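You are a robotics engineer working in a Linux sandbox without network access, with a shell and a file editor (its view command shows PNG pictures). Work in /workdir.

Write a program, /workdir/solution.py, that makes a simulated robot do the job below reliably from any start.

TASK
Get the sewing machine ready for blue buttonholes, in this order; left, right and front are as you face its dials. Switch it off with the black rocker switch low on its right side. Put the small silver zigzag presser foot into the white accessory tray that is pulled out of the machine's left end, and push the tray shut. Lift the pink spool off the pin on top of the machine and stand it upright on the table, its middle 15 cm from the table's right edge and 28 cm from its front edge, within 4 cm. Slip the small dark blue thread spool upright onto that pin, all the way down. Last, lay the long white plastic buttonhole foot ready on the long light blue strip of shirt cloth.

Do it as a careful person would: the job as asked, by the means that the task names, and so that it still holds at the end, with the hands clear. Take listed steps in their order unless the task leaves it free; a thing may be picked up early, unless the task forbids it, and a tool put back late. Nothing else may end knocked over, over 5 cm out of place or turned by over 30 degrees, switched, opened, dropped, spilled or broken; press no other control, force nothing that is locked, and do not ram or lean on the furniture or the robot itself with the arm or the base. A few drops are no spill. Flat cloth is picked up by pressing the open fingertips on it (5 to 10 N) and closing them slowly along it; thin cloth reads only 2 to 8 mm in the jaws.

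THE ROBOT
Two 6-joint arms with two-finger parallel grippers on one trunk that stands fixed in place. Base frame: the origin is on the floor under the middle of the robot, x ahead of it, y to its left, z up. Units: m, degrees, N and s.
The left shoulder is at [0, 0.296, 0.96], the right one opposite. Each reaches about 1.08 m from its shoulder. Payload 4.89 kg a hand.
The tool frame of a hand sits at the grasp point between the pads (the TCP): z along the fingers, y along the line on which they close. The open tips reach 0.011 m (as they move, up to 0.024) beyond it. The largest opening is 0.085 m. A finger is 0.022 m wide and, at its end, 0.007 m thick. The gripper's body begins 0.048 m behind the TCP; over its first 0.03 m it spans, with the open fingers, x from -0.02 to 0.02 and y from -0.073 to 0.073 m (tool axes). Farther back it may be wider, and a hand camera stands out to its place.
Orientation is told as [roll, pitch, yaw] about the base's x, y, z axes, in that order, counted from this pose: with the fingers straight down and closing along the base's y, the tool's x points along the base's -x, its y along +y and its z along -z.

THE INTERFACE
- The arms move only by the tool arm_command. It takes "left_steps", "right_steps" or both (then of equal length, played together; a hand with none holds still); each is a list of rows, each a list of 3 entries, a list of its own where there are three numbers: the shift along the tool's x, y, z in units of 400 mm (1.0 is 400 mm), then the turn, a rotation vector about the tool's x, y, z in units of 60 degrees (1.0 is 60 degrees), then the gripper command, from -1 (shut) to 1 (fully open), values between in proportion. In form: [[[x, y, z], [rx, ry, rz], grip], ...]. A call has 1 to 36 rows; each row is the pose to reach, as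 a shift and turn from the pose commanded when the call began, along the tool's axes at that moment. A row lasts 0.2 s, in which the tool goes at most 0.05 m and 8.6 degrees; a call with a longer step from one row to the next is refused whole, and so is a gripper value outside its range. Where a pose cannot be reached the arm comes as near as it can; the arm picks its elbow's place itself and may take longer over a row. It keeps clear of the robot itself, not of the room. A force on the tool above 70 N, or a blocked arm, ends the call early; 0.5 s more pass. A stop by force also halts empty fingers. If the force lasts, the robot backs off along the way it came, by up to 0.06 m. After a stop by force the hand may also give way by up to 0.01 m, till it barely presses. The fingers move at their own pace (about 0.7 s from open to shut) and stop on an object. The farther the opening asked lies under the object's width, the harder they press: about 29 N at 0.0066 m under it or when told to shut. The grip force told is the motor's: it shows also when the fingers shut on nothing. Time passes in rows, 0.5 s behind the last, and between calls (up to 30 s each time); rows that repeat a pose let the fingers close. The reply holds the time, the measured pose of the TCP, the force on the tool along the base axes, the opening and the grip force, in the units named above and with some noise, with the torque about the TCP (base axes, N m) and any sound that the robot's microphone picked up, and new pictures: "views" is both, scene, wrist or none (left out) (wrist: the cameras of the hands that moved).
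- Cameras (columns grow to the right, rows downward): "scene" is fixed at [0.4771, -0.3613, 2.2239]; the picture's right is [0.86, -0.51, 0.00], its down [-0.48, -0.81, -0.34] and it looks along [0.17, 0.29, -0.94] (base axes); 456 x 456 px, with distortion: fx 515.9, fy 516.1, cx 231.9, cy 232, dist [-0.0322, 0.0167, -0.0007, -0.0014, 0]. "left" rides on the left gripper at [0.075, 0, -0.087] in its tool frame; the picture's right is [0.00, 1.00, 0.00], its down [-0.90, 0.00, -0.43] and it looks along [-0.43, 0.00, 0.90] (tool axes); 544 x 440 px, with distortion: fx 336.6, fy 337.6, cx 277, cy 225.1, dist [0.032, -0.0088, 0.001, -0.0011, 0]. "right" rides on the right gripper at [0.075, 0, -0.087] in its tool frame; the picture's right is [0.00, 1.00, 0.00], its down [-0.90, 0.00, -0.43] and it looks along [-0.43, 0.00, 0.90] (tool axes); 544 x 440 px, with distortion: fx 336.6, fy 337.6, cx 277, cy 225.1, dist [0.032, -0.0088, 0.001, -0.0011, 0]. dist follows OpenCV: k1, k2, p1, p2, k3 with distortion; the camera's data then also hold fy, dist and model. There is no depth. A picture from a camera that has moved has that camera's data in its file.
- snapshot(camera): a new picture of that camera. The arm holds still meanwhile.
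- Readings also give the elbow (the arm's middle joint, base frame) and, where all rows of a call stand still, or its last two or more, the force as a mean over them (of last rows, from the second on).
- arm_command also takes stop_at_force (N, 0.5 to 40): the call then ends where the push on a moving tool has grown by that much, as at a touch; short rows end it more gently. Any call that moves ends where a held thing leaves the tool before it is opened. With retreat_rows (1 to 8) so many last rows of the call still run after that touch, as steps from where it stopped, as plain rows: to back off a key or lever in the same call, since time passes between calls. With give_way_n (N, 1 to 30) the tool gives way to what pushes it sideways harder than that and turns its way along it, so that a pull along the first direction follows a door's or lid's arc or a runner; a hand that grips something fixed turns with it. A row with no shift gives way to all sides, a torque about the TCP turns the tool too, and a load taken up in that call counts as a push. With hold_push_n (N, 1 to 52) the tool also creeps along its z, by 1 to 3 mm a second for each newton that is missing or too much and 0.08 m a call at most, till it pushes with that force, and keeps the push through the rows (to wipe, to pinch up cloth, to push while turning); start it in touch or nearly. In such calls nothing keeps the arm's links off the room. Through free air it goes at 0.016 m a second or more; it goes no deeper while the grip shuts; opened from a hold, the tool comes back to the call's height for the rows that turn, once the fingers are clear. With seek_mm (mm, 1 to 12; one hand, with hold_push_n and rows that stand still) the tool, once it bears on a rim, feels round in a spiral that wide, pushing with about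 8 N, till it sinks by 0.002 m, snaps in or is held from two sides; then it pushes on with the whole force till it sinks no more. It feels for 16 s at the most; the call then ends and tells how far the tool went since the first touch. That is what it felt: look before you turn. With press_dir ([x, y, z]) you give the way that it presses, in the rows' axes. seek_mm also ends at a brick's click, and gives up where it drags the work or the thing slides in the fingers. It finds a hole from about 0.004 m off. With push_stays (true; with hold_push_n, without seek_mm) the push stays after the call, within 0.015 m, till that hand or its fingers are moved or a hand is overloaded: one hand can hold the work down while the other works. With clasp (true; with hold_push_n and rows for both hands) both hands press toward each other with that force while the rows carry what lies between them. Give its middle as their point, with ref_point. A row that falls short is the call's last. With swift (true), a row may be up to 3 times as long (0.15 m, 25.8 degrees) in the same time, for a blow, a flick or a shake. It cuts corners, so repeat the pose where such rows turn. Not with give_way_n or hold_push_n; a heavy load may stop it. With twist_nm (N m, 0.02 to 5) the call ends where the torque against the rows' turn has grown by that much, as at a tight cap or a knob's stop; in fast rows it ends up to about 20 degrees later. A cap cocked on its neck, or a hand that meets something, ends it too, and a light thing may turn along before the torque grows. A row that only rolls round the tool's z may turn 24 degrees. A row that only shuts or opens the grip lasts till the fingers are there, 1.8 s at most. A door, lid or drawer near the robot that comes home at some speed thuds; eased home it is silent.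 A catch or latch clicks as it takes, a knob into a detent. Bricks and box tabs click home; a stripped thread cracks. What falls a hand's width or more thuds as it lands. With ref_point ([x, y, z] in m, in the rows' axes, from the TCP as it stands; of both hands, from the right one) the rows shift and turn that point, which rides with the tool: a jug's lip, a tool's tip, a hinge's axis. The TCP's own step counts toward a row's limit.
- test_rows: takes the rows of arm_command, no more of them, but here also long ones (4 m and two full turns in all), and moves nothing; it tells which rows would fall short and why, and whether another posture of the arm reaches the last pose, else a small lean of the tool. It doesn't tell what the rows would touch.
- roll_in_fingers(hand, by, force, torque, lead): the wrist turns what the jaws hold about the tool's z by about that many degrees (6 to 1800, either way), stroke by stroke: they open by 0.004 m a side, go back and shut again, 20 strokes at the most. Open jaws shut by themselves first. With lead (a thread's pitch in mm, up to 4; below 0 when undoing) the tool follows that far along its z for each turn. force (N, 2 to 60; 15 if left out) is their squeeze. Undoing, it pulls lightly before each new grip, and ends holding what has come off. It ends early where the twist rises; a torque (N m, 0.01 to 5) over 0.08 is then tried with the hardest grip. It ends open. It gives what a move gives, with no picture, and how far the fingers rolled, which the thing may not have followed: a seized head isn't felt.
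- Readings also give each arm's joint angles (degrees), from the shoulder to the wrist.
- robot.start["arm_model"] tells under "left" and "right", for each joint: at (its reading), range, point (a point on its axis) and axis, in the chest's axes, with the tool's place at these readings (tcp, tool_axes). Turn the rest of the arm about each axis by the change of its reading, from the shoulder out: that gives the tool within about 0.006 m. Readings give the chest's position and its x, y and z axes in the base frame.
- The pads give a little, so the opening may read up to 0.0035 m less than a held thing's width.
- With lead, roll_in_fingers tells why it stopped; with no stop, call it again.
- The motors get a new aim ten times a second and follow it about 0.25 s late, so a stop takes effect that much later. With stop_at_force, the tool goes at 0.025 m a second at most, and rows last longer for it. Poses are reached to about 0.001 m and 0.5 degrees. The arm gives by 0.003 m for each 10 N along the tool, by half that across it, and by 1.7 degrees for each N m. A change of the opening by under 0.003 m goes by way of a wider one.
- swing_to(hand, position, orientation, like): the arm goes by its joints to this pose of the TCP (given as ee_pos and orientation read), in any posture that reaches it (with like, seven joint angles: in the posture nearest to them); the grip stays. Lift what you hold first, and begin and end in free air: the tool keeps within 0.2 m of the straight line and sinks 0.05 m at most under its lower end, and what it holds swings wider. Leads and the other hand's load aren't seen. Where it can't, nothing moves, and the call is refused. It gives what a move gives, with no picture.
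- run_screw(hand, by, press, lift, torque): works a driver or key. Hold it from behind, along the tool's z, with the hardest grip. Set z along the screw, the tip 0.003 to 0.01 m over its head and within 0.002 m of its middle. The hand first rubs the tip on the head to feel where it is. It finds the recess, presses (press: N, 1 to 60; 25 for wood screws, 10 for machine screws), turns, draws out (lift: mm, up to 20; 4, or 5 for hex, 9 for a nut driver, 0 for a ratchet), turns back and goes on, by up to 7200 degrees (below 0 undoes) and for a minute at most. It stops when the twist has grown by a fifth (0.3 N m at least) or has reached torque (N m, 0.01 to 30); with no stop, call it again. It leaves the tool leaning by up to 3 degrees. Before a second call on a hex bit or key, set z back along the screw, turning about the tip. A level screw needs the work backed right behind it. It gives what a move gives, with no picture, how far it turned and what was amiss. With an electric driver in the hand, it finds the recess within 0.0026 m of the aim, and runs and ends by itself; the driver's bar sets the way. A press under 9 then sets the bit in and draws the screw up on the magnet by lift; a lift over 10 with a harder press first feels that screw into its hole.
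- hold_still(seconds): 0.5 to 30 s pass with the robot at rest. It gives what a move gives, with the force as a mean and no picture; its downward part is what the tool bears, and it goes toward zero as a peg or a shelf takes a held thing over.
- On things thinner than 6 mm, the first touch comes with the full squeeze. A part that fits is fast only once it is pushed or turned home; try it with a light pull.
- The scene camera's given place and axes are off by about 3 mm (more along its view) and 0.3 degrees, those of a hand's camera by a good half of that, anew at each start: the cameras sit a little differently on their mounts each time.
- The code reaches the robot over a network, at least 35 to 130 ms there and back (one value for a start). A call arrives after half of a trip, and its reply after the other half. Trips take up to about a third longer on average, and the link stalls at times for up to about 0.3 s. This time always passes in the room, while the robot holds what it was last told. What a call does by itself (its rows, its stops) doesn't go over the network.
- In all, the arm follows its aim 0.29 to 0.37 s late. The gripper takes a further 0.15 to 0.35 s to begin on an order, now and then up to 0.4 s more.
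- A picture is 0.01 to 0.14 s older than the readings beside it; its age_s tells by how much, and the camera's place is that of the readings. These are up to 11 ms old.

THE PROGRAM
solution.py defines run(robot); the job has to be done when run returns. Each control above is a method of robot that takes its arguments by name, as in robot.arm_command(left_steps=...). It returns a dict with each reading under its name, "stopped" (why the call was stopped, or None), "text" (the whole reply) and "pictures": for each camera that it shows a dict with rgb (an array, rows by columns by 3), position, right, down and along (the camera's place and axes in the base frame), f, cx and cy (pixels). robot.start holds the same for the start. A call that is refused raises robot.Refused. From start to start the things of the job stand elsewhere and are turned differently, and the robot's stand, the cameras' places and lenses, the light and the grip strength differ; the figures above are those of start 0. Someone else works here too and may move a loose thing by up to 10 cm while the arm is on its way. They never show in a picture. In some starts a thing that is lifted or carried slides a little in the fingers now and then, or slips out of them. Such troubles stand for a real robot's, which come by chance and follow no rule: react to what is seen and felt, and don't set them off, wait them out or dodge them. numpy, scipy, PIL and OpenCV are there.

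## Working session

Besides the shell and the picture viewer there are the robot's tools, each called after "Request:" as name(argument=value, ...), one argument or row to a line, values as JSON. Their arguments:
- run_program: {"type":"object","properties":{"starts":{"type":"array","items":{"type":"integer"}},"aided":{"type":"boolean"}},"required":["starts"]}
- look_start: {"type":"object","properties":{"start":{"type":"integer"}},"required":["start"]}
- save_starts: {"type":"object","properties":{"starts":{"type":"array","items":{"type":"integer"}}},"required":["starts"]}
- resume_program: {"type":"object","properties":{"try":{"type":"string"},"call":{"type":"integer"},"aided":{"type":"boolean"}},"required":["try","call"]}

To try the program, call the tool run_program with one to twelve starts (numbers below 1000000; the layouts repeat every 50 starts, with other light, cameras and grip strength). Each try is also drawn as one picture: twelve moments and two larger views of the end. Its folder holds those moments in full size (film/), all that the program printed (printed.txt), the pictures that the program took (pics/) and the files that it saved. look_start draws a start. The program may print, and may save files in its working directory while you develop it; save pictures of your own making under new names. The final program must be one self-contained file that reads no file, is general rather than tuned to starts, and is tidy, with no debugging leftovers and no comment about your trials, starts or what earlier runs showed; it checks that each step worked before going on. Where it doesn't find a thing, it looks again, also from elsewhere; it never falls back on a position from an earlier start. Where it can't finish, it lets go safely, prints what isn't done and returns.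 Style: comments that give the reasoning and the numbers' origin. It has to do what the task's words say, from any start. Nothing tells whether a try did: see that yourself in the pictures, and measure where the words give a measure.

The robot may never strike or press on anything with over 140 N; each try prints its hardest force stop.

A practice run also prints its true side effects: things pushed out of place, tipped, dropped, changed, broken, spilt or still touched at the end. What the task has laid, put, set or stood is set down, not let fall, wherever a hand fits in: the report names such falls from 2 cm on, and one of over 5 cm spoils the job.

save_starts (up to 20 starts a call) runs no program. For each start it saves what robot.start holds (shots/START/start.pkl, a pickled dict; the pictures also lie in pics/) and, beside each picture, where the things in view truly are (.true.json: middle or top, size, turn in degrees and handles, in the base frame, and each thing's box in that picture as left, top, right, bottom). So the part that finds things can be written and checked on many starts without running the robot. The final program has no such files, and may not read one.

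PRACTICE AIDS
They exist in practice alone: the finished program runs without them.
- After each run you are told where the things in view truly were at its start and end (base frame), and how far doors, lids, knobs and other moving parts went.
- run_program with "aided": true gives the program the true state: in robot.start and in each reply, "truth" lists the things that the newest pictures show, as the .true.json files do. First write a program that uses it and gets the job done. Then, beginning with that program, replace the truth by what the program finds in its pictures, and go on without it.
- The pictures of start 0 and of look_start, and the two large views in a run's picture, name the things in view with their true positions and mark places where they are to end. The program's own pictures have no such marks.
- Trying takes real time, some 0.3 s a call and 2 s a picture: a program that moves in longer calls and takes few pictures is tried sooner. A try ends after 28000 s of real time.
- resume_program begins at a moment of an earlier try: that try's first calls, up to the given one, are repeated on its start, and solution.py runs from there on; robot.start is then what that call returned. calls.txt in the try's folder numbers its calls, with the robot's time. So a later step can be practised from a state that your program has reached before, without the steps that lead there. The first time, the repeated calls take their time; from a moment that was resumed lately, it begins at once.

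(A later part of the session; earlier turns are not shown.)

```bash
cd /workdir; cat src/00_head.py src/10_picture.py src/20_arm.py
```

```text
"""Get the sewing machine ready for blue buttonholes.

Lengths are in metres and angles in degrees. Sizes of the machine and of its parts were measured
on them; where anything stands is found anew in the pictures.
"""
import itertools
import math
from collections import namedtuple

import cv2
import numpy as np
from scipy.ndimage import gaussian_filter1d, grey_closing, map_coordinates
from scipy.optimize import least_squares
from scipy.spatial.transform import Rotation


class Trouble(Exception):
    """A step cannot be carried out or did not work."""


class Unreachable(Trouble):
    """No free way leads there; nothing has moved."""


class Slipped(Trouble):
    """What a hand held has left it."""

    def __init__(self, name, place):
        super().__init__(f"the {name} slipped out of the fingers")
        self.name, self.place = name, place


# ---------------------------------------------------------------------------------------------
# Geometry
# ---------------------------------------------------------------------------------------------

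UP = np.array([0.0, 0.0, 1.0])
FINGERS_DOWN = np.diag([-1.0, 1.0, -1.0])   # the tool's axes at orientation [0, 0, 0]


def vec(*values):
    return np.array(values, float)


def unit(v):
    return v / np.linalg.norm(v, axis=-1, keepdims=True)


def heading(azimuth):
    """The level unit vector at this angle from the base's x."""
    return vec(math.cos(math.radians(azimuth)), math.sin(math.radians(azimuth)), 0)


def azimuth_of(v):
    return math.degrees(math.atan2(v[1], v[0]))


def turn(axis, angle):
    """The rotation matrix about the axis 'x', 'y' or 'z'."""
    c, s = math.cos(math.radians(angle)), math.sin(math.radians(angle))
    return np.array({"x": [[1, 0, 0], [0, c, -s], [0, s, c]],
                     "y": [[c, 0, s], [0, 1, 0], [-s, 0, c]],
                     "z": [[c, -s, 0], [s, c, 0], [0, 0, 1]]}[axis], float)


def spin(rotation_vector):
    return Rotation.from_rotvec(rotation_vector, degrees=True).as_matrix()


def rotation_vector(matrix):
    return Rotation.from_matrix(matrix).as_rotvec(degrees=True)


def tool_axes(tilt, azimuth, roll=0):
    """Fingers lifted by `tilt` from straight down toward `azimuth`. They close along a level
    line, with the camera below them at roll 0 and above them at roll 180."""
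    return turn("z", azimuth) @ turn("y", -tilt) @ FINGERS_DOWN @ turn("z", roll)


class Pose(namedtuple("Pose", "p R")):
    """A frame: its origin, and its axes as the columns of R."""

    def __call__(self, local):
        return np.asarray(local, float) @ self.R.T + self.p

    def local(self, points):
        return (np.asarray(points, float) - self.p) @ self.R

    def shifted(self, shift):
        return Pose(self.p + shift, self.R)

    def raised(self, height):
        return self.shifted(height * UP)

    def backed(self, distance):
        return self.shifted(-distance * self.R[:, 2])

    def __matmul__(self, inner):
        return Pose(self(inner.p), self.R @ inner.R)

    def inverse(self):
        return Pose(-self.p @ self.R, self.R.T)

    @property
    def yaw(self):
        return azimuth_of(self.R[:, 0])


def level_pose(x, y, z, yaw):
    return Pose(vec(x, y, z), turn("z", yaw))


def grid(xs, ys, z=0.0):
    """Points at one height, indexed by x and y."""
    return np.stack(np.broadcast_arrays(np.asarray(xs, float)[:, None], np.asarray(ys, float), z), axis=-1)


def putting(tool_point, place, axes):
    """The tool pose with these axes that brings a point riding with the tool to `place`."""
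    return Pose(place - axes @ tool_point, axes)


# ---------------------------------------------------------------------------------------------
# Pictures, and fitting the outline of a known thing to them
# ---------------------------------------------------------------------------------------------

class Picture:
    """A picture with its camera's pose (x right, y down, z along the view)."""

    def __init__(self, data, mount_error=None):
        self.rgb = np.asarray(data["rgb"], np.float32)
        axes = np.column_stack([data["right"], data["down"], data["along"]])
        self.camera = Pose(np.array(data["position"], float), Rotation.from_matrix(axes).as_matrix())
        self.mount_error = mount_error or Pose(np.zeros(3), np.eye(3))
        self.camera = self.camera @ self.mount_error
        self.focal = vec(data["f"], data.get("fy", data["f"]))
        self.centre = vec(data["cx"], data["cy"])
        self.distortion = np.array(data.get("dist", np.zeros(5)), float)
        self.size = vec(*self.rgb.shape[1::-1])
        self.grey = self.rgb.mean(axis=2)
        self.shade = np.sqrt(self.grey)   # the grain is about even in this, and dark edges count more
        self.free = np.ones(self.grey.shape, np.uint8)   # 0 where the own hand is in the way

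    def pixels(self, points, camera=None):
        """Where points of the base frame show."""
        seen = (camera or self.camera).local(points)
        depth = np.maximum(seen[..., 2], 1e-3)
        # The distortion's polynomial folds back far outside the picture, hence the clipping.
        x, y = np.clip(seen[..., 0] / depth, -1.5, 1.5), np.clip(seen[..., 1] / depth, -1.5, 1.5)
        k1, k2, p1, p2, k3 = self.distortion
        r2 = x * x + y * y
        radial = 1 + r2 * (k1 + r2 * (k2 + r2 * k3))
        bent = np.stack([x * radial + 2 * p1 * x * y + p2 * (r2 + 2 * x * x),
                         y * radial + 2 * p2 * x * y + p1 * (r2 + 2 * y * y)], axis=-1)
        return bent * self.focal + self.centre

    def rays(self, pixels):
        pixels = np.asarray(pixels, float)
        flat = cv2.undistortPoints(((pixels - self.centre) / self.focal).reshape(-1, 1, 2),
                                   np.eye(3), self.distortion).reshape(pixels.shape)
        return np.concatenate([flat, np.ones_like(flat[..., :1])], axis=-1) @ self.camera.R.T

    def on_plane(self, pixels, point, normal=UP):
        """Where the pixels' rays meet the plane through `point`."""
        rays = self.rays(pixels)
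        return self.camera.p + rays * ((point - self.camera.p) @ normal / (rays @ normal))[..., None]

    def hide(self, points, camera=None):
        """Mark the hull of these points as not showing what lies behind them."""
        cv2.fillConvexPoly(self.free, cv2.convexHull(np.int32(self.pixels(points, camera)).reshape(-1, 2)), 0)

    def shows(self, points, camera=None):
        return nearest(self.free, self.pixels(points, camera)) > 0

    def ratio(self, a, b):
        """The logarithm of the ratio of two colour channels (0 red, 1 green, 2 blue). It does not
        change with the brightness, and a colour cast only shifts it."""
        smooth = cv2.GaussianBlur(self.rgb, (0, 0), 0.8) + 6   # the 6 quiets the grain in black
        return np.log(smooth[..., a] / smooth[..., b])

    def purple(self):
        """The panel reads about 0.5 in red and 0.1 in blue over green; wood is as red but lacks the
        blue, and the machine's white stays under 0.2 in both."""
        red, blue = self.ratio(0, 1), self.ratio(2, 1)
        return (red + blue > 0.3) & (red > 0.15) & (blue > -0.12)


def nearest(channel, pixels):
    """The channel's values at these pixels; 0 outside the picture."""
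    column, row = np.rint(pixels[..., 0]).astype(int), np.rint(pixels[..., 1]).astype(int)
    inside = (column >= 0) & (column < channel.shape[1]) & (row >= 0) & (row < channel.shape[0])
    return channel[row * inside, column * inside] * inside


def sample(channel, pixels):
    return map_coordinates(channel, [pixels[..., 1], pixels[..., 0]], order=1, mode="nearest")


def disc(radius):
    return cv2.getStructuringElement(cv2.MORPH_ELLIPSE, (2 * radius + 1,) * 2)


def edge(a, b, bright, count):
    """Samples of the straight edge from a to b. Each is three points: one on the edge, one just
    farther along it and one just beside it, in the direction `bright`."""
    a, b = np.array(a, float), np.array(b, float)
    at = a + np.linspace(0, 1, count)[:, None] * (b - a)
    return np.stack([at, at + 1e-4 * unit(b - a), at + 1e-4 * unit(np.array(bright, float))], axis=1)


def rim(radius, z, angles, bright_inside=True):
    """Samples of a level circle round the z axis, in the form that `edge` gives."""
    angles = np.radians(angles)
    out = np.stack([np.cos(angles), np.sin(angles), np.zeros_like(angles)], axis=1)
    at = radius * out + z * UP
    return np.stack([at, at + 1e-4 * np.cross(UP, out), at + (-1e-4 if bright_inside else 1e-4) * out], axis=1)


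def directions(samples):
    """The places of projected edge samples, and unit vectors along them and to their bright side."""
    at = samples[:, 0]
    along = unit(samples[:, 1] - at + 1e-12)
    normal = along[:, ::-1] * [1, -1]
    return at, along, normal * np.sign(np.sum(normal * (samples[:, 2] - at), axis=1))[:, None]


def step_across(channel, samples, width):
    """How much brighter it is `width` pixels to the bright side of each sample than to the other."""
    at, _, normal = directions(samples)
    return sample(channel, at + width * normal) - sample(channel, at - width * normal)


def find_edges(channel, samples, reach, contrast):
    """Search `reach` pixels to both sides of each projected sample for the steepest rise toward
    its bright side. Gives the places, the normals and which samples showed a rise of `contrast`."""
    at, along, normal = directions(samples)
    offsets = np.arange(-reach - 2, reach + 2.1, 0.5)
    line = at[:, None] + offsets[:, None] * normal[:, None]
    profile = np.mean([sample(channel, line + k * along[:, None]) for k in (-1, 0, 1)], axis=0)
    # With this smoothing a sharp step of height h gives a slope of about h / 4 a sample.
    rise = 4 * gaussian_filter1d(profile, 1.3, axis=1, order=1)[:, 3:-3]
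    rows, peak = np.arange(len(at)), np.argmax(rise[:, 1:-1], axis=1) + 1
    before, top, after = rise[rows, peak - 1], rise[rows, peak], rise[rows, peak + 1]
    shift = 0.5 * (before - after) / np.minimum(before - 2 * top + after, -1e-9)
    place = at + (offsets[peak + 3] + 0.5 * np.clip(shift, -1, 1))[:, None] * normal
    inside = np.all((place >= 2) & (place <= vec(*channel.shape[::-1]) - 3), axis=1)
    return place, normal, inside & (top >= np.maximum(before, after)) & (top > contrast)


Fit = namedtuple("Fit", "values support")


def fit_outline(views, start, spread, reaches, tolerance=1.0):
    """Move an outline till it lies on the pictures' edges.

    views:   (channel, contrast, function from the parameters to projected edge samples)
    spread:  how far each parameter is expected to be off; it holds those that the edges don't fix
    reaches: search widths in pixels, coarse to fine
    Gives the parameters and the share of the samples that end within `tolerance` of an edge."""
    start, spread = np.array(start, float), np.array(spread, float)
    steps = np.zeros(len(start))
    for reach in reaches:
        found = [find_edges(channel, outline(start + steps * spread), reach, contrast)
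                 for channel, contrast, outline in views]

        def misses(trial):
            return np.concatenate([np.sum((outline(start + trial * spread)[:, 0] - place) * normal, axis=1)[seen]
                                   for (_, _, outline), (place, normal, seen) in zip(views, found)])

        # Cauchy's loss lets edges of other things, which some samples catch, count for little.
        steps = least_squares(lambda trial: np.r_[misses(trial), 0.3 * trial], steps,
                              loss="cauchy", f_scale=max(0.4, reach / 5), max_nfev=30).x
    total = sum(len(seen) for _, _, seen in found)
    return Fit(start + steps * spread, np.sum(np.abs(misses(steps)) < tolerance) / total)


# ---------------------------------------------------------------------------------------------
# The arms: reach, and clearance from the room
# ---------------------------------------------------------------------------------------------

WIDEST = 0.085
FINGER_HALF_WIDTH = 0.011
FINGER_THICKNESS = 0.0075
MIRROR = np.diag([1.0, -1.0, 1.0])


def tip_length(opening):
    """How far the fingertips reach beyond the TCP. They swing on links of 57.5 mm, which gives
    the 11 mm (open) and 24 mm (shut) of the robot's data."""
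    return math.sqrt(0.0575 ** 2 - (opening / 2 - 0.0057) ** 2) - 0.033


def gripper_balls(opening):
    """Balls (x, y, z, radius; tool frame) that cover the hand: first the pads, then the rest."""
    tip, half = tip_length(opening), opening / 2
    pads = [(x, side * (half + 0.004), tip - back, 0.004)
            for side in (-1, 1) for x in (-0.007, 0.007) for back in (0.004, 0.016, 0.03)]
    rest = [(0, 0, -0.11, 0.04), (-0.04, 0, -0.115, 0.022), (0.08, 0, -0.095, 0.026), (0.055, 0, -0.12, 0.015)]
    for side in (-1, 1):
        rest += [(0, side * 0.058, -0.072, 0.016), (0, side * 0.018, -0.085, 0.028)]
        for x in (-1, 1):
            rest += [(x * 0.013, side * (half + 0.0075), tip - 0.0445, 0.0065),
                     (x * 0.013, side * (half / 2 + 0.01), tip / 2 - 0.06, 0.0065),
                     (x * 0.008, side * (half + 0.0255), tip - 0.051, 0.0065)]
    return np.array(pads), np.array(rest)


class Arm:
    """Closed-form kinematics of one arm, with the elbow up and the wrist as at the start.

    The lengths come from robot.start["arm_model"]. The left arm is the right one's mirror image."""

    def __init__(self, start, side):
        model = start["arm_model"][side]
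        joints = [0, 1, 3, 4, 5, 6]   # the third of the seven readings is not a joint
        self.mirror = MIRROR if side == "left" else np.eye(3)
        points = (np.array(model["point"])[joints] + start["chest position"]) @ self.mirror
        tcp = (np.array(model["tcp"]) + start["chest position"]) @ self.mirror
        across = heading(model["at"][0] + 90)
        self.shoulder = points[0]
        self.limits = np.array(model["range"], float)[joints]
        self.limits[4, 1] = 125   # bent farther, the wrist swings the open fingers close under the forearm

        def in_plane(v):
            return np.linalg.norm(v - (v @ across) * across)

        self.upper, self.fore = in_plane(points[2] - points[1]), in_plane(points[3] - points[2])
        self.offset = (points[4] - points[0]) @ across
        tool_z = np.array(model["tool_axes"][2]) @ self.mirror
        self.hand = (tcp - points[4]) @ tool_z
        self.link = np.linalg.norm(tcp - self.hand * tool_z - points[4])

    def joints(self, pose, spare=0.006):
        """The joint angles for a pose, or None. `spare` of the stretch is kept, as the model is
        good to 6 mm only."""
        axes = self.mirror @ pose.R @ self.mirror
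        tool_x, tool_z = axes[:, 0], axes[:, 2]
        wrist = pose.p @ self.mirror - self.hand * tool_z - self.shoulder
        far = math.hypot(wrist[0], wrist[1])
        if far < self.offset + 0.1:
            return None
        pan = azimuth_of(wrist) - math.degrees(math.asin(self.offset / far))
        out, across = heading(pan), heading(pan + 90)
        z_out, z_across, z_up = tool_z @ out, tool_z @ across, tool_z[2]
        level = math.hypot(z_out, z_up)
        if level < 0.26:   # within 15 degrees of the wrist's dead point
            return None
        link_out, link_up = -z_up / level, z_out / level
        a, b = wrist @ out - self.link * link_out, wrist[2] - self.link * link_up
        stretch = math.hypot(a, b)
        if not 0.2 < stretch < self.upper + self.fore - spare:
            return None
        elbow = math.acos((stretch ** 2 - self.upper ** 2 - self.fore ** 2) / (2 * self.upper * self.fore))
        lift = math.atan2(a, b) - math.atan2(self.fore * math.sin(elbow), self.upper + self.fore * math.cos(elbow))
        back = -(link_out * out + link_up * UP)
        roll = math.atan2(-(back @ axes[:, 1]), back @ tool_x)
        angles = np.degrees([math.radians(pan), lift, elbow, lift + elbow + math.atan2(link_up, link_out),
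                             math.acos(z_across), roll])
        within = (angles > self.limits[:, 0] + 2) & (angles < self.limits[:, 1] - 2)
        return angles if within.all() else None

    def chain(self, angles):
        """The tool's pose and balls (x, y, z, radius) along the links, for these joint angles."""
        pan, lift, elbow, pitch, bend, roll = angles
        out, across = heading(pan), heading(pan + 90)

        def leaning(angle):
            return math.sin(math.radians(angle)) * out + math.cos(math.radians(angle)) * UP

        at_elbow = self.shoulder + self.upper * leaning(lift)
        at_pitch = at_elbow + self.fore * leaning(lift + elbow)
        link = leaning(lift + elbow - pitch + 90)
        at_bend = at_pitch + self.offset * across
        at_roll = at_bend + self.link * link
        tool_z = math.cos(math.radians(bend)) * across + math.sin(math.radians(bend)) * leaning(lift + elbow - pitch + 180)
        tool_x = -math.cos(math.radians(roll)) * link - math.sin(math.radians(roll)) * np.cross(tool_z, link)
        axes = np.column_stack([tool_x, np.cross(tool_z, tool_x), tool_z])
        inner = self.offset * across
        tubes = [(self.shoulder + inner, at_elbow + inner, 0.065, 5), (at_elbow, at_pitch, 0.05, 6),
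                 (at_pitch - 0.02 * across, at_bend, 0.045, 4), (at_bend - 0.02 * link, at_roll, 0.045, 4),
                 (at_roll - 0.02 * tool_z, at_roll + 0.1 * tool_z, 0.042, 4)]
        balls = np.vstack([np.c_[np.linspace(a, b, n) @ self.mirror, np.full(n, r)] for a, b, r, n in tubes])
        return Pose((at_roll + self.hand * tool_z) @ self.mirror, self.mirror @ axes @ self.mirror), balls


def box_gaps(balls, boxes, frame):
    """The gap of each ball to each box (rows of x, y and z limits in `frame`)."""
    centres = frame.local(balls[:, :3])[:, None]
    outside = np.maximum(boxes[:, 0::2] - centres, centres - boxes[:, 1::2])
    return np.linalg.norm(np.maximum(outside, 0), axis=2) + np.minimum(outside.max(axis=2), 0) - balls[:, 3:]


def ball_gaps(balls, others):
    return np.linalg.norm(balls[:, None, :3] - others[:, :3], axis=2) - balls[:, 3:] - others[:, 3]
```

```bash
cd /workdir; cat src/25_room.py src/30_hand.py
```

```text
# ---------------------------------------------------------------------------------------------
# The workplace
# ---------------------------------------------------------------------------------------------
# The machine's frame has its origin on the floor under the spool pin, x toward the machine's back
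# and y to its left. The table's frame lies on the floor under its front right corner, with the
# same directions. So z is the height above the floor in both.

TABLE_Z = 0.76
PIN_SEAT_Z, PIN_TIP_Z = 1.054, 1.114
SWITCH_OFF = vec(-0.046, -0.0765, 0.8115)   # the middle of the rocker's lower half, marked O
TRAY_TRAVEL = 0.1
TRAY_TOP_Z, BIN_FLOOR_Z = 0.845, 0.782
TRAY_SHUT_Y = 0.285                         # the tray's end face
BIN_X, BIN_Y = (-0.062, -0.02), (0.241, 0.335)   # pulled out

SPOOL_RADIUS, SPOOL_HEIGHT = 0.015, 0.054
SPOOL_MIDDLE = SPOOL_HEIGHT / 2 * UP
FLANGE, HOLE_RADIUS = 0.002, 0.0039

MACHINE_BOXES = np.array([
    [-0.085, 0.03, -0.072, 0.222, 0.915, 1.052],        # head
    [-0.085, 0.03, -0.072, 0.205, TABLE_Z, 0.915],      # pillar, needle and presser bar
    [-0.105, -0.08, -0.055, 0.16, 0.855, 1.035],        # dials
    [-0.089, -0.08, 0.16, 0.215, 0.93, 0.99],           # keys
    [-0.097, 0.03, -0.072, 0.222, TABLE_Z, 0.845],      # bed
    [-0.097, 0.025, 0.2, 0.29, TABLE_Z, 0.78],          # base plate
    [-0.063, 0.023, 0.2, 0.236, TABLE_Z, TRAY_TOP_Z],   # free arm
    [-0.065, 0.02, -0.1, -0.07, 0.955, 1.04],           # hand wheel
    [-0.052, -0.036, -0.04, -0.015, 1.05, 1.075],       # bobbin winder
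    [-0.012, 0.06, -0.16, -0.07, 0.4, 0.826],           # leads
    [0.28, 1.0, -2.0, 2.0, 0.0, 3.0],                   # back wall
    [-2.0, 1.0, -2.0, -0.78, 0.0, 3.0],                 # side wall
    [0.03, 0.3, 0.29, 1.5, 1.3, 1.4],                   # shelf
    [0.15, 0.3, 0.42, 0.62, 0.9, 1.3],                  # lamp
    [0.11, 0.3, 0.24, 1.5, TABLE_Z, 0.9],               # thread rack and jars
    [-0.25, 0.3, 0.58, 1.5, TABLE_Z, 0.8],              # other sewing things
])
TRAY_BOXES = np.array([                                 # pulled out
    [-0.092, -0.0625, 0.221, 0.385, TABLE_Z, TRAY_TOP_Z],   # front cover
    [-0.092, 0.018, 0.335, 0.389, TABLE_Z, TRAY_TOP_Z],     # end cap with its grip
    [-0.02, -0.016, 0.236, 0.34, TABLE_Z, 0.806],           # the bin's back wall
])
PIN_BOX = np.array([[-0.015, 0.015, -0.015, 0.015, PIN_SEAT_Z, PIN_TIP_Z]])
TABLE_BOX = np.array([[-0.56, 0.28, -0.08, 1.6, 0.65, TABLE_Z]])
ROBOT_BOXES = np.array([[-0.15, 0.17, -0.56, 0.56, 0.0, 0.8], [-0.15, 0.02, -0.05, 0.05, 0.8, 2.0]])   # plate, mast
BASE = level_pose(0, 0, 0, 0)


class Room:
    """What the arms have to keep clear of."""

    def __init__(self):
        self.machine = None   # the frames, once they are found
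        self.table = None
        self.tray_out = TRAY_TRAVEL
        self.things = {}      # balls (x, y, z, radius) round the loose things, by name

    def boxes(self, ignore=()):
        tray = TRAY_BOXES + (self.tray_out - TRAY_TRAVEL) * vec(0, 0, 1, 1, 0, 0)
        return np.vstack([MACHINE_BOXES] + [box for name, box in (("tray", tray), ("pin", PIN_BOX)) if name not in ignore])

    def gap(self, pads, rest, ignore=()):
        """The least gap between the balls and the room. The pads may come down to the table."""
        if self.machine is None:
            return 1.0
        balls = np.vstack([pads, rest])
        gaps = [box_gaps(balls, self.boxes(ignore), self.machine).min(), box_gaps(rest, TABLE_BOX, self.machine).min(initial=1)]
        gaps += [ball_gaps(balls, thing).min() for name, thing in self.things.items() if name not in ignore]
        return min(gaps)

    def in_sight(self, eye, points):
        """Which of the points the machine does not hide from `eye`."""
        eye = self.machine.local(eye)
        rays = self.machine.local(points) - eye
        rays[rays == 0] = 1e-9
        clear = np.ones(points.shape[:-1], bool)
        for box in self.boxes():
            low, high = (box[0::2] - eye) / rays, (box[1::2] - eye) / rays
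            clear &= np.minimum(low, high).max(axis=-1).clip(min=0) > np.maximum(low, high).min(axis=-1).clip(max=1)
        return clear


# ---------------------------------------------------------------------------------------------
# Moving a hand
# ---------------------------------------------------------------------------------------------

MAX_ROWS, MAX_TURN = 36, 140      # for one call; the turn stays well under a half one
ROW_SHIFT, ROW_TURN = 0.04, 7.0   # a little under the 0.05 m and 8.6 degrees that a row may have
FEEL_SHIFT = 0.0015               # a stop acts 0.3 s late: rows this short overshoot by about 2 mm
TRAVEL_GAP = 0.025
NO_LOAD = np.zeros((0, 4))
CRUISE_Z = TABLE_Z + SPOOL_HEIGHT + 0.006   # nothing loose on the table is taller

# The hand camera in the tool's frame, as the robot's data give it.
CAMERA_MOUNT = Pose(vec(0.075, 0, -0.0875), turn("y", -25.55) @ turn("z", 90))


def between(a, b, share):
    return Pose(a.p + share * (b.p - a.p), spin(share * rotation_vector(b.R @ a.R.T)) @ a.R)


def angle_between(a, b):
    return np.linalg.norm(rotation_vector(b.R @ a.R.T))


def rows_between(a, b):
    return max(np.linalg.norm(b.p - a.p) / ROW_SHIFT, angle_between(a, b) / ROW_TURN)


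def eased(length):
    """Shares of a way that is `length` full rows long, with a gentle start and end."""
    count = math.ceil(length) + (2 if length > 1.5 else 1)
    speed = np.minimum(np.minimum(np.arange(count) + 0.7, np.arange(count)[::-1] + 0.7), 2.0)
    return np.cumsum(speed) / speed.sum()


def hide_fingers(picture, opening):
    """Each finger shows as its pad and, below that in the picture, its links."""
    tip, half = tip_length(opening), opening / 2
    pad = [(x, half + y, tip + z) for x in (-0.012, 0.012)
           for y, z in ((-0.0005, 0.0005), (0.007, 0.0005), (-0.0005, -0.039), (0.012, -0.025), (0.018, -0.039))]
    links = [(x, half + y, tip + z) for x in (-0.015, 0.02)
             for y, z in ((0.001, -0.039), (0.031, -0.044), (0.05, -0.075), (0, -0.075))]
    for part, side in itertools.product((pad, links), (np.eye(3), MIRROR)):
        picture.hide(part @ side, CAMERA_MOUNT @ picture.mount_error)


class Hand:
    def __init__(self, robot, side, room):
        self.robot, self.side, self.room = robot, side, room
        self.arm = Arm(robot.start, side)
        self.other = None
        self.grip = 1.0
        self.holding = None            # the name of what it holds,
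        self.held = None               # that thing's frame in the tool's,
        self.load = NO_LOAD            # and balls round it
        self.clicked = False           # whether a click was heard in the last move
        self.mount_error = None
        self.open_view = self.developed(robot.start, WIDEST)   # tells what the open fingers hide
        self.read(robot.start)
        self.aim = self.pose           # the pose last commanded, from which the next rows count

    def read(self, reply):
        turned = Rotation.from_euler("xyz", reply[self.side + "_orientation"], degrees=True)
        self.pose = Pose(np.array(reply[self.side + "_ee_pos"], float), turned.as_matrix() @ FINGERS_DOWN)
        self.angles = np.delete(np.array(reply[self.side + "_joint angles"], float), 2)
        self.opening = reply[self.side + "_opening"]
        self.force = np.array(reply[self.side + "_contact_force"], float)

    def hold(self, name, held=None):
        self.holding, self.held = name, held
        self.load = thing_balls(name, held) if name else NO_LOAD

    # ----- what is free -----

    def balls(self, angles, opening):
        """The balls of the pads (with the load), of the rest of the hand and of the links."""
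        pose, links = self.arm.chain(angles)
        pads, rest = gripper_balls(opening)
        pads = np.vstack([pads, self.load])
        return np.c_[pose(pads[:, :3]), pads[:, 3]], np.c_[pose(rest[:, :3]), rest[:, 3]], links

    def gap_at(self, angles, opening=None, ignore=(), cruising=False):
        pads, rest, links = self.balls(angles, self.opening if opening is None else opening)
        balls = np.vstack([pads, rest, links])
        # The upper arm (the links' first five balls) is always near the robot's own plate.
        gaps = [self.room.gap(pads, np.vstack([rest, links]), ignore),
                box_gaps(np.vstack([pads, rest, links[5:]]), ROBOT_BOXES, BASE).min(),
                ball_gaps(np.vstack([pads, rest]), links[:10]).min()]
        if "other arm" not in ignore:
            gaps.append(ball_gaps(balls, np.vstack(self.other.balls(self.other.angles, WIDEST))).min() - 0.02)
        if cruising:
            gaps.append(np.min(balls[:, 2] - balls[:, 3]) - CRUISE_Z + TRAVEL_GAP)
        return min(gaps)

    def gap(self, poses, opening=None, ignore=()):
        """The least gap over these poses; -1 if one is out of reach."""
        joints = [self.arm.joints(pose) for pose in poses]
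        if any(j is None for j in joints) or np.abs(np.diff(joints, axis=0)).max(initial=0) > 90:
            return -1.0
        return min(self.gap_at(j, opening, ignore) for j in joints)

    def effort(self, pose):
        """How far the joints have to turn to get there."""
        return np.abs((self.arm.joints(pose) - self.angles) * [2, 2, 1.5, 1, 1, 0.5]).sum()

    # ----- moves -----

    def rows(self, poses):
        rows, last = [], np.zeros(3)
        for pose in poses:
            turned = rotation_vector(self.aim.R.T @ pose.R)
            # Past half a turn the rotation vector has to grow on, not jump to the opposite way round.
            last = turned - 360 * unit(turned) if np.linalg.norm(turned - last) > 180 else turned
            rows.append([(self.aim.local(pose.p) / 0.4).tolist(), (last / 60).tolist(), self.grip])
        return {self.side + "_steps": rows}

    def play(self, poses, **options):
        """Go through the poses, one a row. Gives why the robot stopped early, or None."""
        self.clicked = False
        while poses:
            count = min([MAX_ROWS] + [k + 1 for k, pose in enumerate(poses) if angle_between(self.aim, pose) > MAX_TURN])
            part, poses = poses[:count], poses[count:]
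            reply = self.robot.arm_command(**self.rows(part), **options)
            self.read(reply)
            short = np.linalg.norm(self.pose.p - part[-1].p) > 0.012
            stopped = reply["stopped"] or ("short of its aim" if short else None)
            # The tool rests up to 2 mm off its aim, differently each time. So the aim is reckoned on
            # and only drawn a little toward the reading, unless a stop has changed it.
            self.aim = between(part[-1], self.pose, 1 if stopped else 0.25)
            self.clicked |= "heard: click" in reply["text"]
            lost = "left the tool" in (stopped or "")
            if self.holding and (lost or self.opening < 0.002):
                name = self.holding
                self.hold(None)
                raise Slipped(name, self.pose.p)
            if lost:   # late news of a slip that the opening has told already: go on from the nearest row
                poses = part[np.argmin([rows_between(self.aim, pose) for pose in part]):] + poses
            elif stopped:
                return stopped
        return None

    def free_move(self, poses):
        stopped = self.play(poses)
        if stopped or np.linalg.norm(self.force) > 20:
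            raise Trouble(f"the {self.side} arm met something ({stopped or 'it feels a push'})")

    def line(self, target):
        """Go straight to a pose through free air."""
        self.free_move([between(self.aim, target, share) for share in eased(rows_between(self.aim, target))])

    def settle(self, target, within):
        """Go to a pose and take out what is left of the error. The next move keeps the correction."""
        self.line(target)
        for _ in range(4):
            self.aim = between(self.aim, self.pose, 0.7)
            if np.linalg.norm(target.p - self.pose.p) < within:
                break
            self.line(target)

    def feel(self, target, force, row_shift=FEEL_SHIFT):
        """Go slowly toward a pose. Tells whether a touch of this force ended the move."""
        count = max(2, math.ceil(np.linalg.norm(target.p - self.aim.p) / row_shift))
        stopped = self.play([between(self.aim, target, (k + 1) / count) for k in range(count)], stop_at_force=force)
        if stopped and "as much as was asked" not in stopped:
            raise Trouble(f"the {self.side} arm met something ({stopped})")
        return stopped is not None

    def seek_down(self):
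        """Bear down lightly, feel round for a hole and sink into it."""
        self.play([self.aim] * 3, hold_push_n=4, seek_mm=5, press_dir=(self.aim.R.T @ -UP).tolist())
        self.aim = self.pose

    def open_to(self, opening):
        grip = float(np.clip(2 * opening / WIDEST - 1, -1, 1))
        if grip != self.grip:
            self.grip = grip
            if self.play([self.aim]):   # a stop halts the fingers on their way
                self.play([self.aim])

    def let_go(self, opening):
        self.hold(None)
        self.open_to(opening)

    def route(self, goal):
        """Joint angles from here to `goal` between which straight joint moves are free."""
        here = self.arm.joints(self.aim, spare=0)
        here = self.angles if here is None else here
        there = self.arm.joints(goal)
        if there is None:
            raise Unreachable(f"the {self.side} arm cannot reach there")
        ends = [self.gap_at(j, cruising=True) for j in (here, there)]

        def free(a, b):
            for j in np.linspace(a, b, math.ceil(np.abs(b - a).max() / 2.5) + 2):
                # Close to a tight end the way can only be as wide as it is there.
                need = min([TRAVEL_GAP] + [gap - 0.003 + 0.0005 * np.abs(j - end).max()
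                                           for gap, end in zip(ends, (here, there))])
                if self.gap_at(j, cruising=True) < need:
                    return False
            return True

        def lifted(pose, other):
            """Stations over a pose: straight up, drawn toward the robot, or level with the other end."""
            home = unit((self.arm.shoulder @ self.arm.mirror - pose.p) * [1, 1, 0])
            shifts = [up * UP + back * home for back in (0, 0.1, 0.2) for up in (0, 0.05, 0.12, 0.22) if up or back]
            shifts += [(other.p[2] - pose.p[2] + up) * UP for up in (0, 0.05) if other.p[2] > pose.p[2]]
            return [j for j in (self.arm.joints(pose.shifted(s)) for s in shifts) if j is not None]

        outs = [here] + [j for j in lifted(self.pose, goal) if free(here, j)]
        ins = [there] + [j for j in lifted(goal, self.pose) if free(j, there)]
        ways = sorted((np.array([here, a, b, there]) for a in outs for b in ins),
                      key=lambda way: np.linalg.norm(np.diff(way, axis=0), axis=1).sum())
        for way in ways:
            if free(way[1], way[2]):
                return way
        raise Unreachable(f"no free way for the {self.side} arm")

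    def travel(self, goal):
        """Go to a pose by a free way. It is laid out in joint angles, so that no joint meets its limit."""
        way = self.route(goal)
        fine = np.vstack([np.linspace(a, b, math.ceil(np.abs(b - a).max()) + 1, endpoint=False)
                          for a, b in zip(way, way[1:])] + [way[-1]])
        poses = [self.arm.chain(j)[0] for j in fine]
        rows = np.cumsum([0] + [max(rows_between(a, b), np.abs(step).max() / 9, 1e-9)
                                for a, b, step in zip(poses, poses[1:], np.diff(fine, axis=0))])
        at = eased(rows[-1]) * rows[-1]
        poses = [self.arm.chain(j)[0] for j in np.column_stack([np.interp(at, rows, c) for c in fine.T])]
        if "fall short" in self.robot.test_rows(**self.rows(poses[::math.ceil(len(poses) / MAX_ROWS)]))["text"]:
            raise Unreachable(f"the {self.side} arm cannot follow the way")
        self.free_move(poses)

    def carry_low(self, goals):
        """Go to one of the goals, and give it. If there is a free way close over the table, straight
        or with one bend, take that: what slips from so low comes to no harm."""
        bends = [np.zeros(3)] + [r * heading(a) for r in (0.05, 0.1) for a in range(0, 360, 45)]
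        need = min(0.012, self.gap([self.aim]) - 0.002)
        for bend, goal, early in itertools.product(bends, goals, (0.5, 0.0, 1.0)):
            turned = (self.arm.joints(goal) - self.angles) @ vec(1, 0, 0, 0, 0, -1) * np.linalg.det(self.arm.mirror)
            middle = Pose((self.aim.p + goal.p) / 2 + bend, turn("z", early * turned) @ self.aim.R)
            way = [between(a, b, share) for a, b in ((self.aim, middle), (middle, goal)) for share in np.linspace(0, 1, 15)]
            if all(self.gap(pair) > need for pair in zip(way, way[1:])):
                self.line(middle)
                self.line(goal)
                return goal
        self.line(self.aim.raised(CRUISE_Z - TABLE_Z))
        self.travel(goals[0].raised(CRUISE_Z - TABLE_Z))
        self.line(goals[0])
        return goals[0]

    def park(self):
        """Wait high up, in front of the own shoulder and turned a little outward."""
        for pan in (-20, -8, 5):
            angles = vec(pan, -20, 95, 75, 90, pan)
            if self.gap_at(angles, ignore=("other arm",)) > 0.05:
                break
        if np.abs(angles - self.angles).max() > 3:
            self.travel(self.arm.chain(angles)[0])

    # ----- the camera -----

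    def developed(self, reply, opening):
        picture = Picture(reply["pictures"][self.side], self.mount_error)
        hide_fingers(picture, opening)
        return picture

    def picture(self):
        """A new picture. The first that shows the open fingers clearly also tells how the camera sits."""
        reply = self.robot.snapshot(camera=self.side)
        if self.mount_error is None and self.opening > WIDEST - 0.002:
            self.mount_error = find_mount_error(Picture(reply["pictures"][self.side]))
        return self.developed(reply, self.opening)

    def viewpoint(self, points, distance, toward):
        """A free pose that shows the points, above the fingers in the picture if it can be, from
        about the direction `toward`."""
        options = []
        for tilt, azimuth, roll, off in itertools.product(range(-20, 81, 10), range(-90, 91, 15), (0, 180), (14, 22)):
            axes = tool_axes(tilt, azimuth, roll)
            sight = turn("y", -off)[:, 2]
            error = math.degrees(math.acos(np.clip(-axes @ sight @ toward, -1, 1)))
            pose = putting(CAMERA_MOUNT.p + distance * sight, points.mean(axis=0), axes)
            if error < 30 and self.arm.joints(pose, spare=0.015) is not None:
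                camera = pose @ CAMERA_MOUNT
                shown = self.open_view.shows(points, camera) & self.room.in_sight(camera.p, points)
                # A degree off the direction weighs as much as 15 degrees of joint travel or 1 % hidden.
                options.append((15 * error + self.effort(pose) - 1500 * shown.mean(), len(options), pose))
        for _, _, pose in sorted(options):
            if self.gap_at(self.arm.joints(pose), WIDEST, cruising=True) > TRAVEL_GAP:
                return pose
        raise Unreachable(f"the {self.side} hand finds no place to look from")

    def look(self, points, distance, toward=UP):
        self.open_to(WIDEST)
        self.travel(self.viewpoint(np.reshape(points, (-1, 3)), distance, toward))
        return self.picture()
```

```bash
cd /workdir; cat src/40_machine.py src/42_parts.py src/44_spools.py
```

```text
# ---------------------------------------------------------------------------------------------
# Seeing the hand camera's mount, the machine and the table
# ---------------------------------------------------------------------------------------------

def finger_edges():
    """Edges of the wide open fingers in the tool's frame, measured in the hand cameras' pictures."""
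    edges = []
    for s in (-1, 1):
        edges += [edge((-0.011, s * 0.04274, -0.025), (-0.011, s * 0.04274, 0.004), (0, -s, 0), 10),
                  edge((-0.011, s * 0.0435, -0.0262), (-0.011, s * 0.0455, -0.0262), (0, 0, -1), 4),
                  edge((0.011, s * 0.0447, -0.0264), (0.011, s * 0.0477, -0.0264), (0, 0, 1), 4),
                  edge((0.011, s * 0.0441, -0.025), (0.011, s * 0.0441, 0.004), (0, s, 0), 10),
                  edge((0.011, s * 0.04926, -0.025), (0.011, s * 0.04926, -0.001), (0, -s, 0), 10),
                  edge((-0.006, s * 0.0427, 0.011), (0.005, s * 0.0427, 0.011), (0, -s, 0), 6),
                  edge((0.009, s * 0.0433, 0.0104), (0.009, s * 0.0445, 0.0104), (0, 0, 1), 4)]
    return np.concatenate(edges)


def find_mount_error(picture):
    """How the camera sits off its given place (by up to 4 mm), told by where the open fingers show."""
    edges = finger_edges()

    def error(values):
        return Pose(values[:3], spin(values[3:]))

    def outline(values):
        return picture.pixels(edges, CAMERA_MOUNT @ error(values))

    # The fingers are about 0.1 m from the camera, where 4 mm make 14 pixels.
    shifts = [vec(x, y, 0, 0, 0, 0) for x, y in itertools.product(np.arange(-0.0048, 0.005, 0.0006), repeat=2)]
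    start = max(shifts, key=lambda values: step_across(picture.shade, outline(values), 1.5).clip(max=2).sum())
    fit = fit_outline([(picture.shade, 0.5, outline)], start, [0.001, 0.001, 0.002, 0.15, 0.15, 0.15], [5, 3, 2], 0.6)
    return error(fit.values) if fit.support > 0.6 else None


# The outline of the purple L round the dials, in the machine's frame.
PANEL_X = -0.081
PANEL_EDGES = np.concatenate([
    edge((PANEL_X, 0.115, 1.0395), (PANEL_X, -0.05, 1.0395), (0, 0, 1), 24),
    edge((PANEL_X, 0.1235, 0.985), (PANEL_X, 0.1235, 1.031), (0, 1, 0), 10),
    edge((PANEL_X, 0.115, 0.9755), (PANEL_X, 0.032, 0.9755), (0, 0, -1), 12),
    edge((PANEL_X, 0.0174, 0.897), (PANEL_X, 0.0174, 0.962), (0, 1, 0), 12),
    edge((PANEL_X, 0.009, 0.8876), (PANEL_X, -0.05, 0.8876), (0, 0, -1), 10),
    edge((PANEL_X, -0.0585, 0.897), (PANEL_X, -0.0585, 1.031), (0, -1, 0), 22)])


def find_machine(pictures):
    """The machine's frame, from pictures that show its front."""
    # Search all that the arms could reach for purple just inside the L and white just outside it.
    # The white dials and lettering inside begin 6 mm from its edge.
    at, outward = PANEL_EDGES[::2, 0], unit(PANEL_EDGES[::2, 2] - PANEL_EDGES[::2, 0])
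    probes = np.stack([at - 0.003 * outward, at + 0.01 * outward])
    places = np.array(list(itertools.product(np.arange(0.55, 1.2, 0.006), np.arange(-0.5, 0.5, 0.006), [0])))
    purples = [cv2.GaussianBlur(picture.purple().astype(np.float32), (0, 0), 1.5) for picture in pictures]
    best = (0, None)
    for yaw in range(-24, 25, 8):
        points = places[:, None, None] + probes @ turn("z", yaw).T
        score = 0
        for picture, purple in zip(pictures, purples):
            found = nearest(purple, picture.pixels(points)).mean(axis=2)
            score = score + found[:, 0] - found[:, 1]
        if score.max() > best[0]:
            best = (score.max(), level_pose(*places[score.argmax()], yaw))
    return fit_machine(pictures, best[1], [8, 5, 3, 2]) if best[0] > 0.25 else None


def fit_machine(pictures, guess, reaches):
    def frame(values):
        return level_pose(values[0], values[1], 0, values[2])

    views = []
    for picture in pictures:
        shown = PANEL_EDGES[picture.shows(guess(PANEL_EDGES[:, 0]))]
        if len(shown):
            views.append((picture.shade, 0.8, lambda values, p=picture, e=shown: p.pixels(frame(values)(e))))
    fit = fit_outline(views, [*guess.p[:2], guess.yaw], [0.01, 0.01, 5], reaches)
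    return frame(fit.values) if fit.support > 0.6 else None


class Colours:
    """Masks of the things' colours. They are judged against the table's wood in the same picture,
    which takes out the camera's brightness and colour cast."""

    def __init__(self, picture, machine):
        pixels = picture.pixels(machine(grid(np.arange(-0.5, -0.1, 0.01), np.arange(-0.06, 0.9, 0.01), TABLE_Z)))
        pixels = pixels[nearest(picture.free, pixels) > 0]
        if len(pixels) < 10:
            raise Trouble("the table is not in the picture")
        # The wood is the darker part of what shows there.
        greys = sample(picture.grey, pixels)
        pixels = pixels[greys <= 1.5 * np.percentile(greys, 20)]
        blue, red = picture.ratio(2, 0), picture.ratio(0, 1)
        self.light = picture.grey / np.median(sample(picture.grey, pixels))
        bluer, redder = blue - np.median(sample(blue, pixels)), red - np.median(sample(red, pixels))
        # Against the wood, the cloth reads 0.5 to 0.65 bluer and white plastic under 0.35; white
        # that is clipped reads as no colour at all.
        self.cloth = (bluer > 0.4) & (blue > 0.04) & (self.light > 1.7)
        self.white = (self.light > 2.0) & ~self.cloth & (redder < 0.25)
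        self.thread = {PINK: redder > 0.3, BLUE: bluer > 0.85}   # they read about 0.6 and 1.1


def find_table(pictures, machine):
    """The table's frame, from pictures taken at different places over it.

    An edge is a straight step in brightness that falls on the same line at the table's height in
    two pictures; the floor's joints and shadows lie deeper and do not."""
    bare = [picture.free & ~cv2.dilate(np.uint8(Colours(picture, machine).cloth), np.ones((9, 9))) for picture in pictures]

    def strongest(axis, offsets, spans):
        best = (0.0, None)
        for yaw in np.arange(-4, 4.1, 0.5):
            frame = machine @ level_pose(0, 0, TABLE_Z, yaw)
            points = frame(offsets[:, None, None] * np.eye(3)[axis] + spans[:, None] * np.eye(3)[1 - axis])
            steps = []
            for picture, usable in zip(pictures, bare):
                pixels = picture.pixels(points)
                shade = np.ma.array(sample(picture.shade, pixels), mask=nearest(usable, pixels) == 0)
                step = shade[4:] - shade[:-4]
                # The median passes over whatever lies along a part of the line; 18 cm of it must show.
                steps.append(np.abs(np.ma.median(step, axis=1).filled(0)) * (step.count(axis=1) >= 18))
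            second = np.sort(steps, axis=0)[-2]
            if second.max() > best[0]:
                best = (second.max(), frame.R[:, axis], frame(offsets[second.argmax() + 2] * np.eye(3)[axis]))
        return best

    # The machine stands at the table's back and near its right end. The robot's own plate is about
    # as high as the table, so the search begins 4 cm ahead of that.
    nearest_x = max(-0.7, ROBOT_BOXES[0, 1] + 0.04 - machine.p[0])
    front = strongest(0, np.arange(nearest_x, -0.25, 0.001), np.arange(-0.05, 0.5, 0.01))
    right = strongest(1, np.arange(-0.3, 0.0, 0.001), np.arange(-0.45, -0.1, 0.01))
    if min(front[0], right[0]) < 0.3:
        return None
    x, y = np.linalg.solve([front[1][:2], right[1][:2]], [front[1] @ front[2], right[1] @ right[2]])
    return level_pose(x, y, 0, azimuth_of(front[1]))
# ---------------------------------------------------------------------------------------------
# Seeing the rocker and the tray
# ---------------------------------------------------------------------------------------------

def find_rocker(picture, machine):
    """The place of the rocker's O and whether the machine is on, from a slanted view; or None."""
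    step = 0.00025
    backs, ups = np.arange(-0.016, 0.016, step), np.arange(-0.016, 0.028, step)
    points = machine(SWITCH_OFF + grid(backs, ups)[..., [0, 2, 1]])
    face = np.float32(sample(picture.shade, picture.pixels(points)))
    # The rocker is the black patch on the white wall, and the marks are the bright islands in it.
    black = face < (face.min() + np.percentile(face, 80)) / 2
    rocker = np.zeros(face.shape, np.uint8)
    cv2.fillConvexPoly(rocker, cv2.convexHull(cv2.findNonZero(np.uint8(black))), 1)
    marks = (face - np.median(face[black])) * cv2.erode(rocker, disc(4))
    _, _, stats, centres = cv2.connectedComponentsWithStats(np.uint8(marks > 0.5 * marks.max()))
    largest = 1 + np.argsort(stats[1:, cv2.CC_STAT_AREA])[-2:]
    if len(largest) < 2:
        return None
    (o_up, o_back), (i_up, i_back) = sorted(step * centres[largest], key=lambda centre: centre[0])
    if not 0.009 < i_up - o_up < 0.016:   # the marks are 12.5 mm apart
        return None
    # Seen from the front, the half that stands out of the wall seems to lie farther back.
    return machine(SWITCH_OFF + vec(backs[0] + o_back, 0, ups[0] + o_up)), o_back > i_back


# The upper edges of the tray's end cap that show against the table, with the tray shut.
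TRAY_END_EDGE = edge((-0.08, TRAY_SHUT_Y, 0.843), (0.01, TRAY_SHUT_Y, 0.843), (0, -1, 0), 19)
TRAY_BACK_EDGE = edge((0.019, 0.247, 0.843), (0.019, 0.278, 0.843), (-1, 0, 0), 10)


def find_tray(picture, machine):
    """How far the tray's end lies back (x) and out (y) of its shut place, seen from above; or None."""
    def outline(values):
        return picture.pixels(machine(np.vstack([TRAY_END_EDGE, TRAY_BACK_EDGE]) + [*values, 0]))

    def evidence(out):
        samples = outline([0, out])[:len(TRAY_END_EDGE)]
        return np.median(step_across(picture.shade, samples, 2) * nearest(picture.free, samples[:, 0]))

    out = max(np.arange(-0.01, TRAY_TRAVEL + 0.015, 0.0005), key=evidence)
    fit = fit_outline([(picture.shade, 1.0, outline)], [0, out], [0.002, 0.002], [5, 3], 1.5)
    return fit.values if fit.support > 0.5 else None


def bin_change(before, after, machine):
    """The area of the tray's bin (m2) that looks different in two pictures from one place."""
    step = 0.0005
    points = machine(grid(np.arange(*BIN_X, step), np.arange(*BIN_Y, step), BIN_FLOOR_Z + 0.01))
    a, b = (np.float32(np.log(sample(p.grey, p.pixels(points)) + 8)) for p in (before, after))
    # A shift of a pixel is no change: compare with the range of the neighbourhood.
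    b -= np.median(b - a)
    change = np.maximum(b - cv2.dilate(a, disc(2)), cv2.erode(a, disc(2)) - b)
    changed = cv2.morphologyEx(np.uint8(change > 0.15), cv2.MORPH_CLOSE, disc(4))
    return cv2.morphologyEx(changed, cv2.MORPH_OPEN, disc(4)).sum() * step ** 2


# ---------------------------------------------------------------------------------------------
# Seeing a spool
# ---------------------------------------------------------------------------------------------
# A spool's frame lies in the middle of its underside, with z along its axis.

PINK, BLUE = "pink spool", "blue spool"
THREAD_RADIUS = {PINK: 0.0138, BLUE: 0.0124}


def spool_balls(spool):
    centres = np.vstack([rim(0.0075, z, range(0, 360, 60))[:, 0] for z in (0.007, 0.02, 0.034, 0.047)])
    return np.c_[spool(centres), np.full(len(centres), 0.009)]


def thread_tint(picture, name):
    """A channel that is high on this spool's thread and about zero on white and grey."""
    return picture.ratio(0, 1) if name == PINK else picture.ratio(2, 0)


def flange_edges(facing):
    """The top flange and its hole. Of the flange's rim the upper edge shows on the far side, and
    the lower one on the side `facing` the camera."""
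    angles = np.arange(0, 360, 10)
    flange = rim(SPOOL_RADIUS, SPOOL_HEIGHT - FLANGE / 2, angles)
    flange[..., 2] -= 0.3 * FLANGE * np.cos(np.radians(angles - facing))[:, None]
    return np.vstack([flange, rim(HOLE_RADIUS, SPOOL_HEIGHT, angles[::2], False)])


def fit_flange(picture, guess, spread, reaches=(4, 2)):
    """A spool's frame from its top flange alone; it keeps the axis of `guess`. None if none is there."""
    edges = guess(flange_edges(azimuth_of(guess.local(picture.camera.p))))
    edges = edges[picture.shows(edges[:, 0])]
    if len(edges) < 36:
        return None
    fit = fit_outline([(picture.shade, 0.5, lambda shift: picture.pixels(edges + shift))], np.zeros(3), spread, reaches)
    return guess.shifted(fit.values) if fit.support > 0.55 else None


def seek_flange(picture, guess, within):
    """A spool's frame, where its top may lie some way to the side of the guess."""
    edges = guess(flange_edges(azimuth_of(guess.local(picture.camera.p))))
    steps = np.arange(-within, within + 1e-6, 0.0007)
    shifts = grid(steps, steps).reshape(-1, 3) @ guess.R.T
    shift = max(shifts, key=lambda s: step_across(picture.shade, picture.pixels(edges + s), 2.5).clip(max=3).sum())
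    return fit_flange(picture, guess.shifted(shift), [0.004] * 3, (8, 4, 2))


def fit_held_spool(picture, guess, name):
    """The frame of a spool between the fingers, where it may have slid and turned; or None.

    The flange gives the top. The place where the thread ends on the lower flange gives the axis."""
    guess = seek_flange(picture, guess, 0.012)
    if guess is None:
        return None
    facing = azimuth_of(guess.local(picture.camera.p))
    flange, thread = flange_edges(facing), rim(THREAD_RADIUS[name], FLANGE, facing + np.linspace(-55, 55, 23))
    tint, top = thread_tint(picture, name), SPOOL_HEIGHT * UP

    def frame(values):
        axes = guess.R @ spin([*values[3:], 0])
        return Pose(guess(top) + values[:3] - axes @ top, axes)

    across = heading(facing + 90)[:2]
    start = max((np.r_[0, 0, 0, angle * across] for angle in np.arange(-20, 20.1, 0.5)),
                key=lambda values: np.median(step_across(tint, picture.pixels(frame(values)(thread)), 2.5)))
    fit = fit_outline([(picture.shade, 0.5, lambda values: picture.pixels(frame(values)(flange))),
                       (tint, 0.08, lambda values: picture.pixels(frame(values)(thread)))],
                      start, [0.003, 0.003, 0.003, 5, 5], [6, 3, 2])
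    return frame(fit.values) if fit.support > 0.55 else None


def lying(middle):
    """The frame of a spool that lies along the x of the level frame `middle`, with its own x down."""
    return middle @ Pose(vec(-SPOOL_HEIGHT / 2, 0, SPOOL_RADIUS), turn("y", 90))


def end_for_end(spool):
    return spool @ Pose(SPOOL_HEIGHT * UP, turn("x", 180))


def fit_lying_spool(picture, guess, name):
    """A lying spool's frame from the outline of its thread, close to a guess; or None."""
    middle = level_pose(*guess(SPOOL_MIDDLE)[:2], TABLE_Z, azimuth_of(guess.R[:, 2]))
    eye, radius = lying(middle).local(picture.camera.p), THREAD_RADIUS[name]
    facing = azimuth_of(eye)
    sides = np.vstack([edge(radius * out + 0.012 * UP, radius * out + 0.042 * UP, -out, 12)
                       for out in (heading(facing - 88), heading(facing + 88))])
    ends = []
    for z, inward in ((0.003, 1), (SPOOL_HEIGHT - 0.003, -1)):
        # Seen from beyond an end, that flange's rim hides the last of the thread.
        ends.append(rim(SPOOL_RADIUS if inward * (eye[2] - z) < 0 else radius, z, facing + np.linspace(-45, 45, 10)))
        ends[-1][:, 2] = ends[-1][:, 0] + 1e-4 * inward * UP

    def frame(values):
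        return lying(middle @ level_pose(values[0], values[1], 0, values[2]))

    def outline(values):
        """The colour bleeds over its edge, so the thread's width is fitted too."""
        return picture.pixels(frame(values)(np.vstack([sides * [1 + values[3], 1 + values[3], 1]] + ends)))

    fit = fit_outline([(thread_tint(picture, name), 0.08, outline)], np.zeros(4), [0.005, 0.003, 5, 0.06], [10, 5, 3], 1.5)
    return frame(fit.values) if fit.support > 0.7 else None


def label_contrast(picture, spool):
    """How much darker than their ground the marks on the spool's top end are; None if that does not show."""
    spool = seek_flange(picture, spool, 0.003)
    if spool is None:
        return None
    face = [rim(radius, SPOOL_HEIGHT, range(0, 360, 5))[:, 0] for radius in np.arange(0.0065, 0.0116, 0.001)]
    greys = sample(picture.grey, picture.pixels(spool(face)))
    # A line of print spans 70 degrees at most; shading is wider.
    return np.percentile(1 - greys / grey_closing(greys, size=(1, 15), mode="wrap"), 95)


def spool_name(picture, spool):
    """Which spool this is, by the thread on its side against its white flange; None if that does not show."""
    facing = azimuth_of(spool.local(picture.camera.p))
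    side = picture.pixels(spool([rim(0.012, z, facing + vec(-30, 0, 30))[:, 0] for z in np.arange(0.005, 0.04, 0.005)]))
    white = picture.pixels(spool(rim(0.009, SPOOL_HEIGHT, range(0, 360, 20))[:, 0]))
    # The pink reads about 0.8 over the white and the blue 0.7; wood stays under 0.25.
    for name in THREAD_RADIUS:
        tint = thread_tint(picture, name)
        if np.percentile(sample(tint, side), 75) - np.median(sample(tint, white)) > 0.38:
            return name
    return None
```

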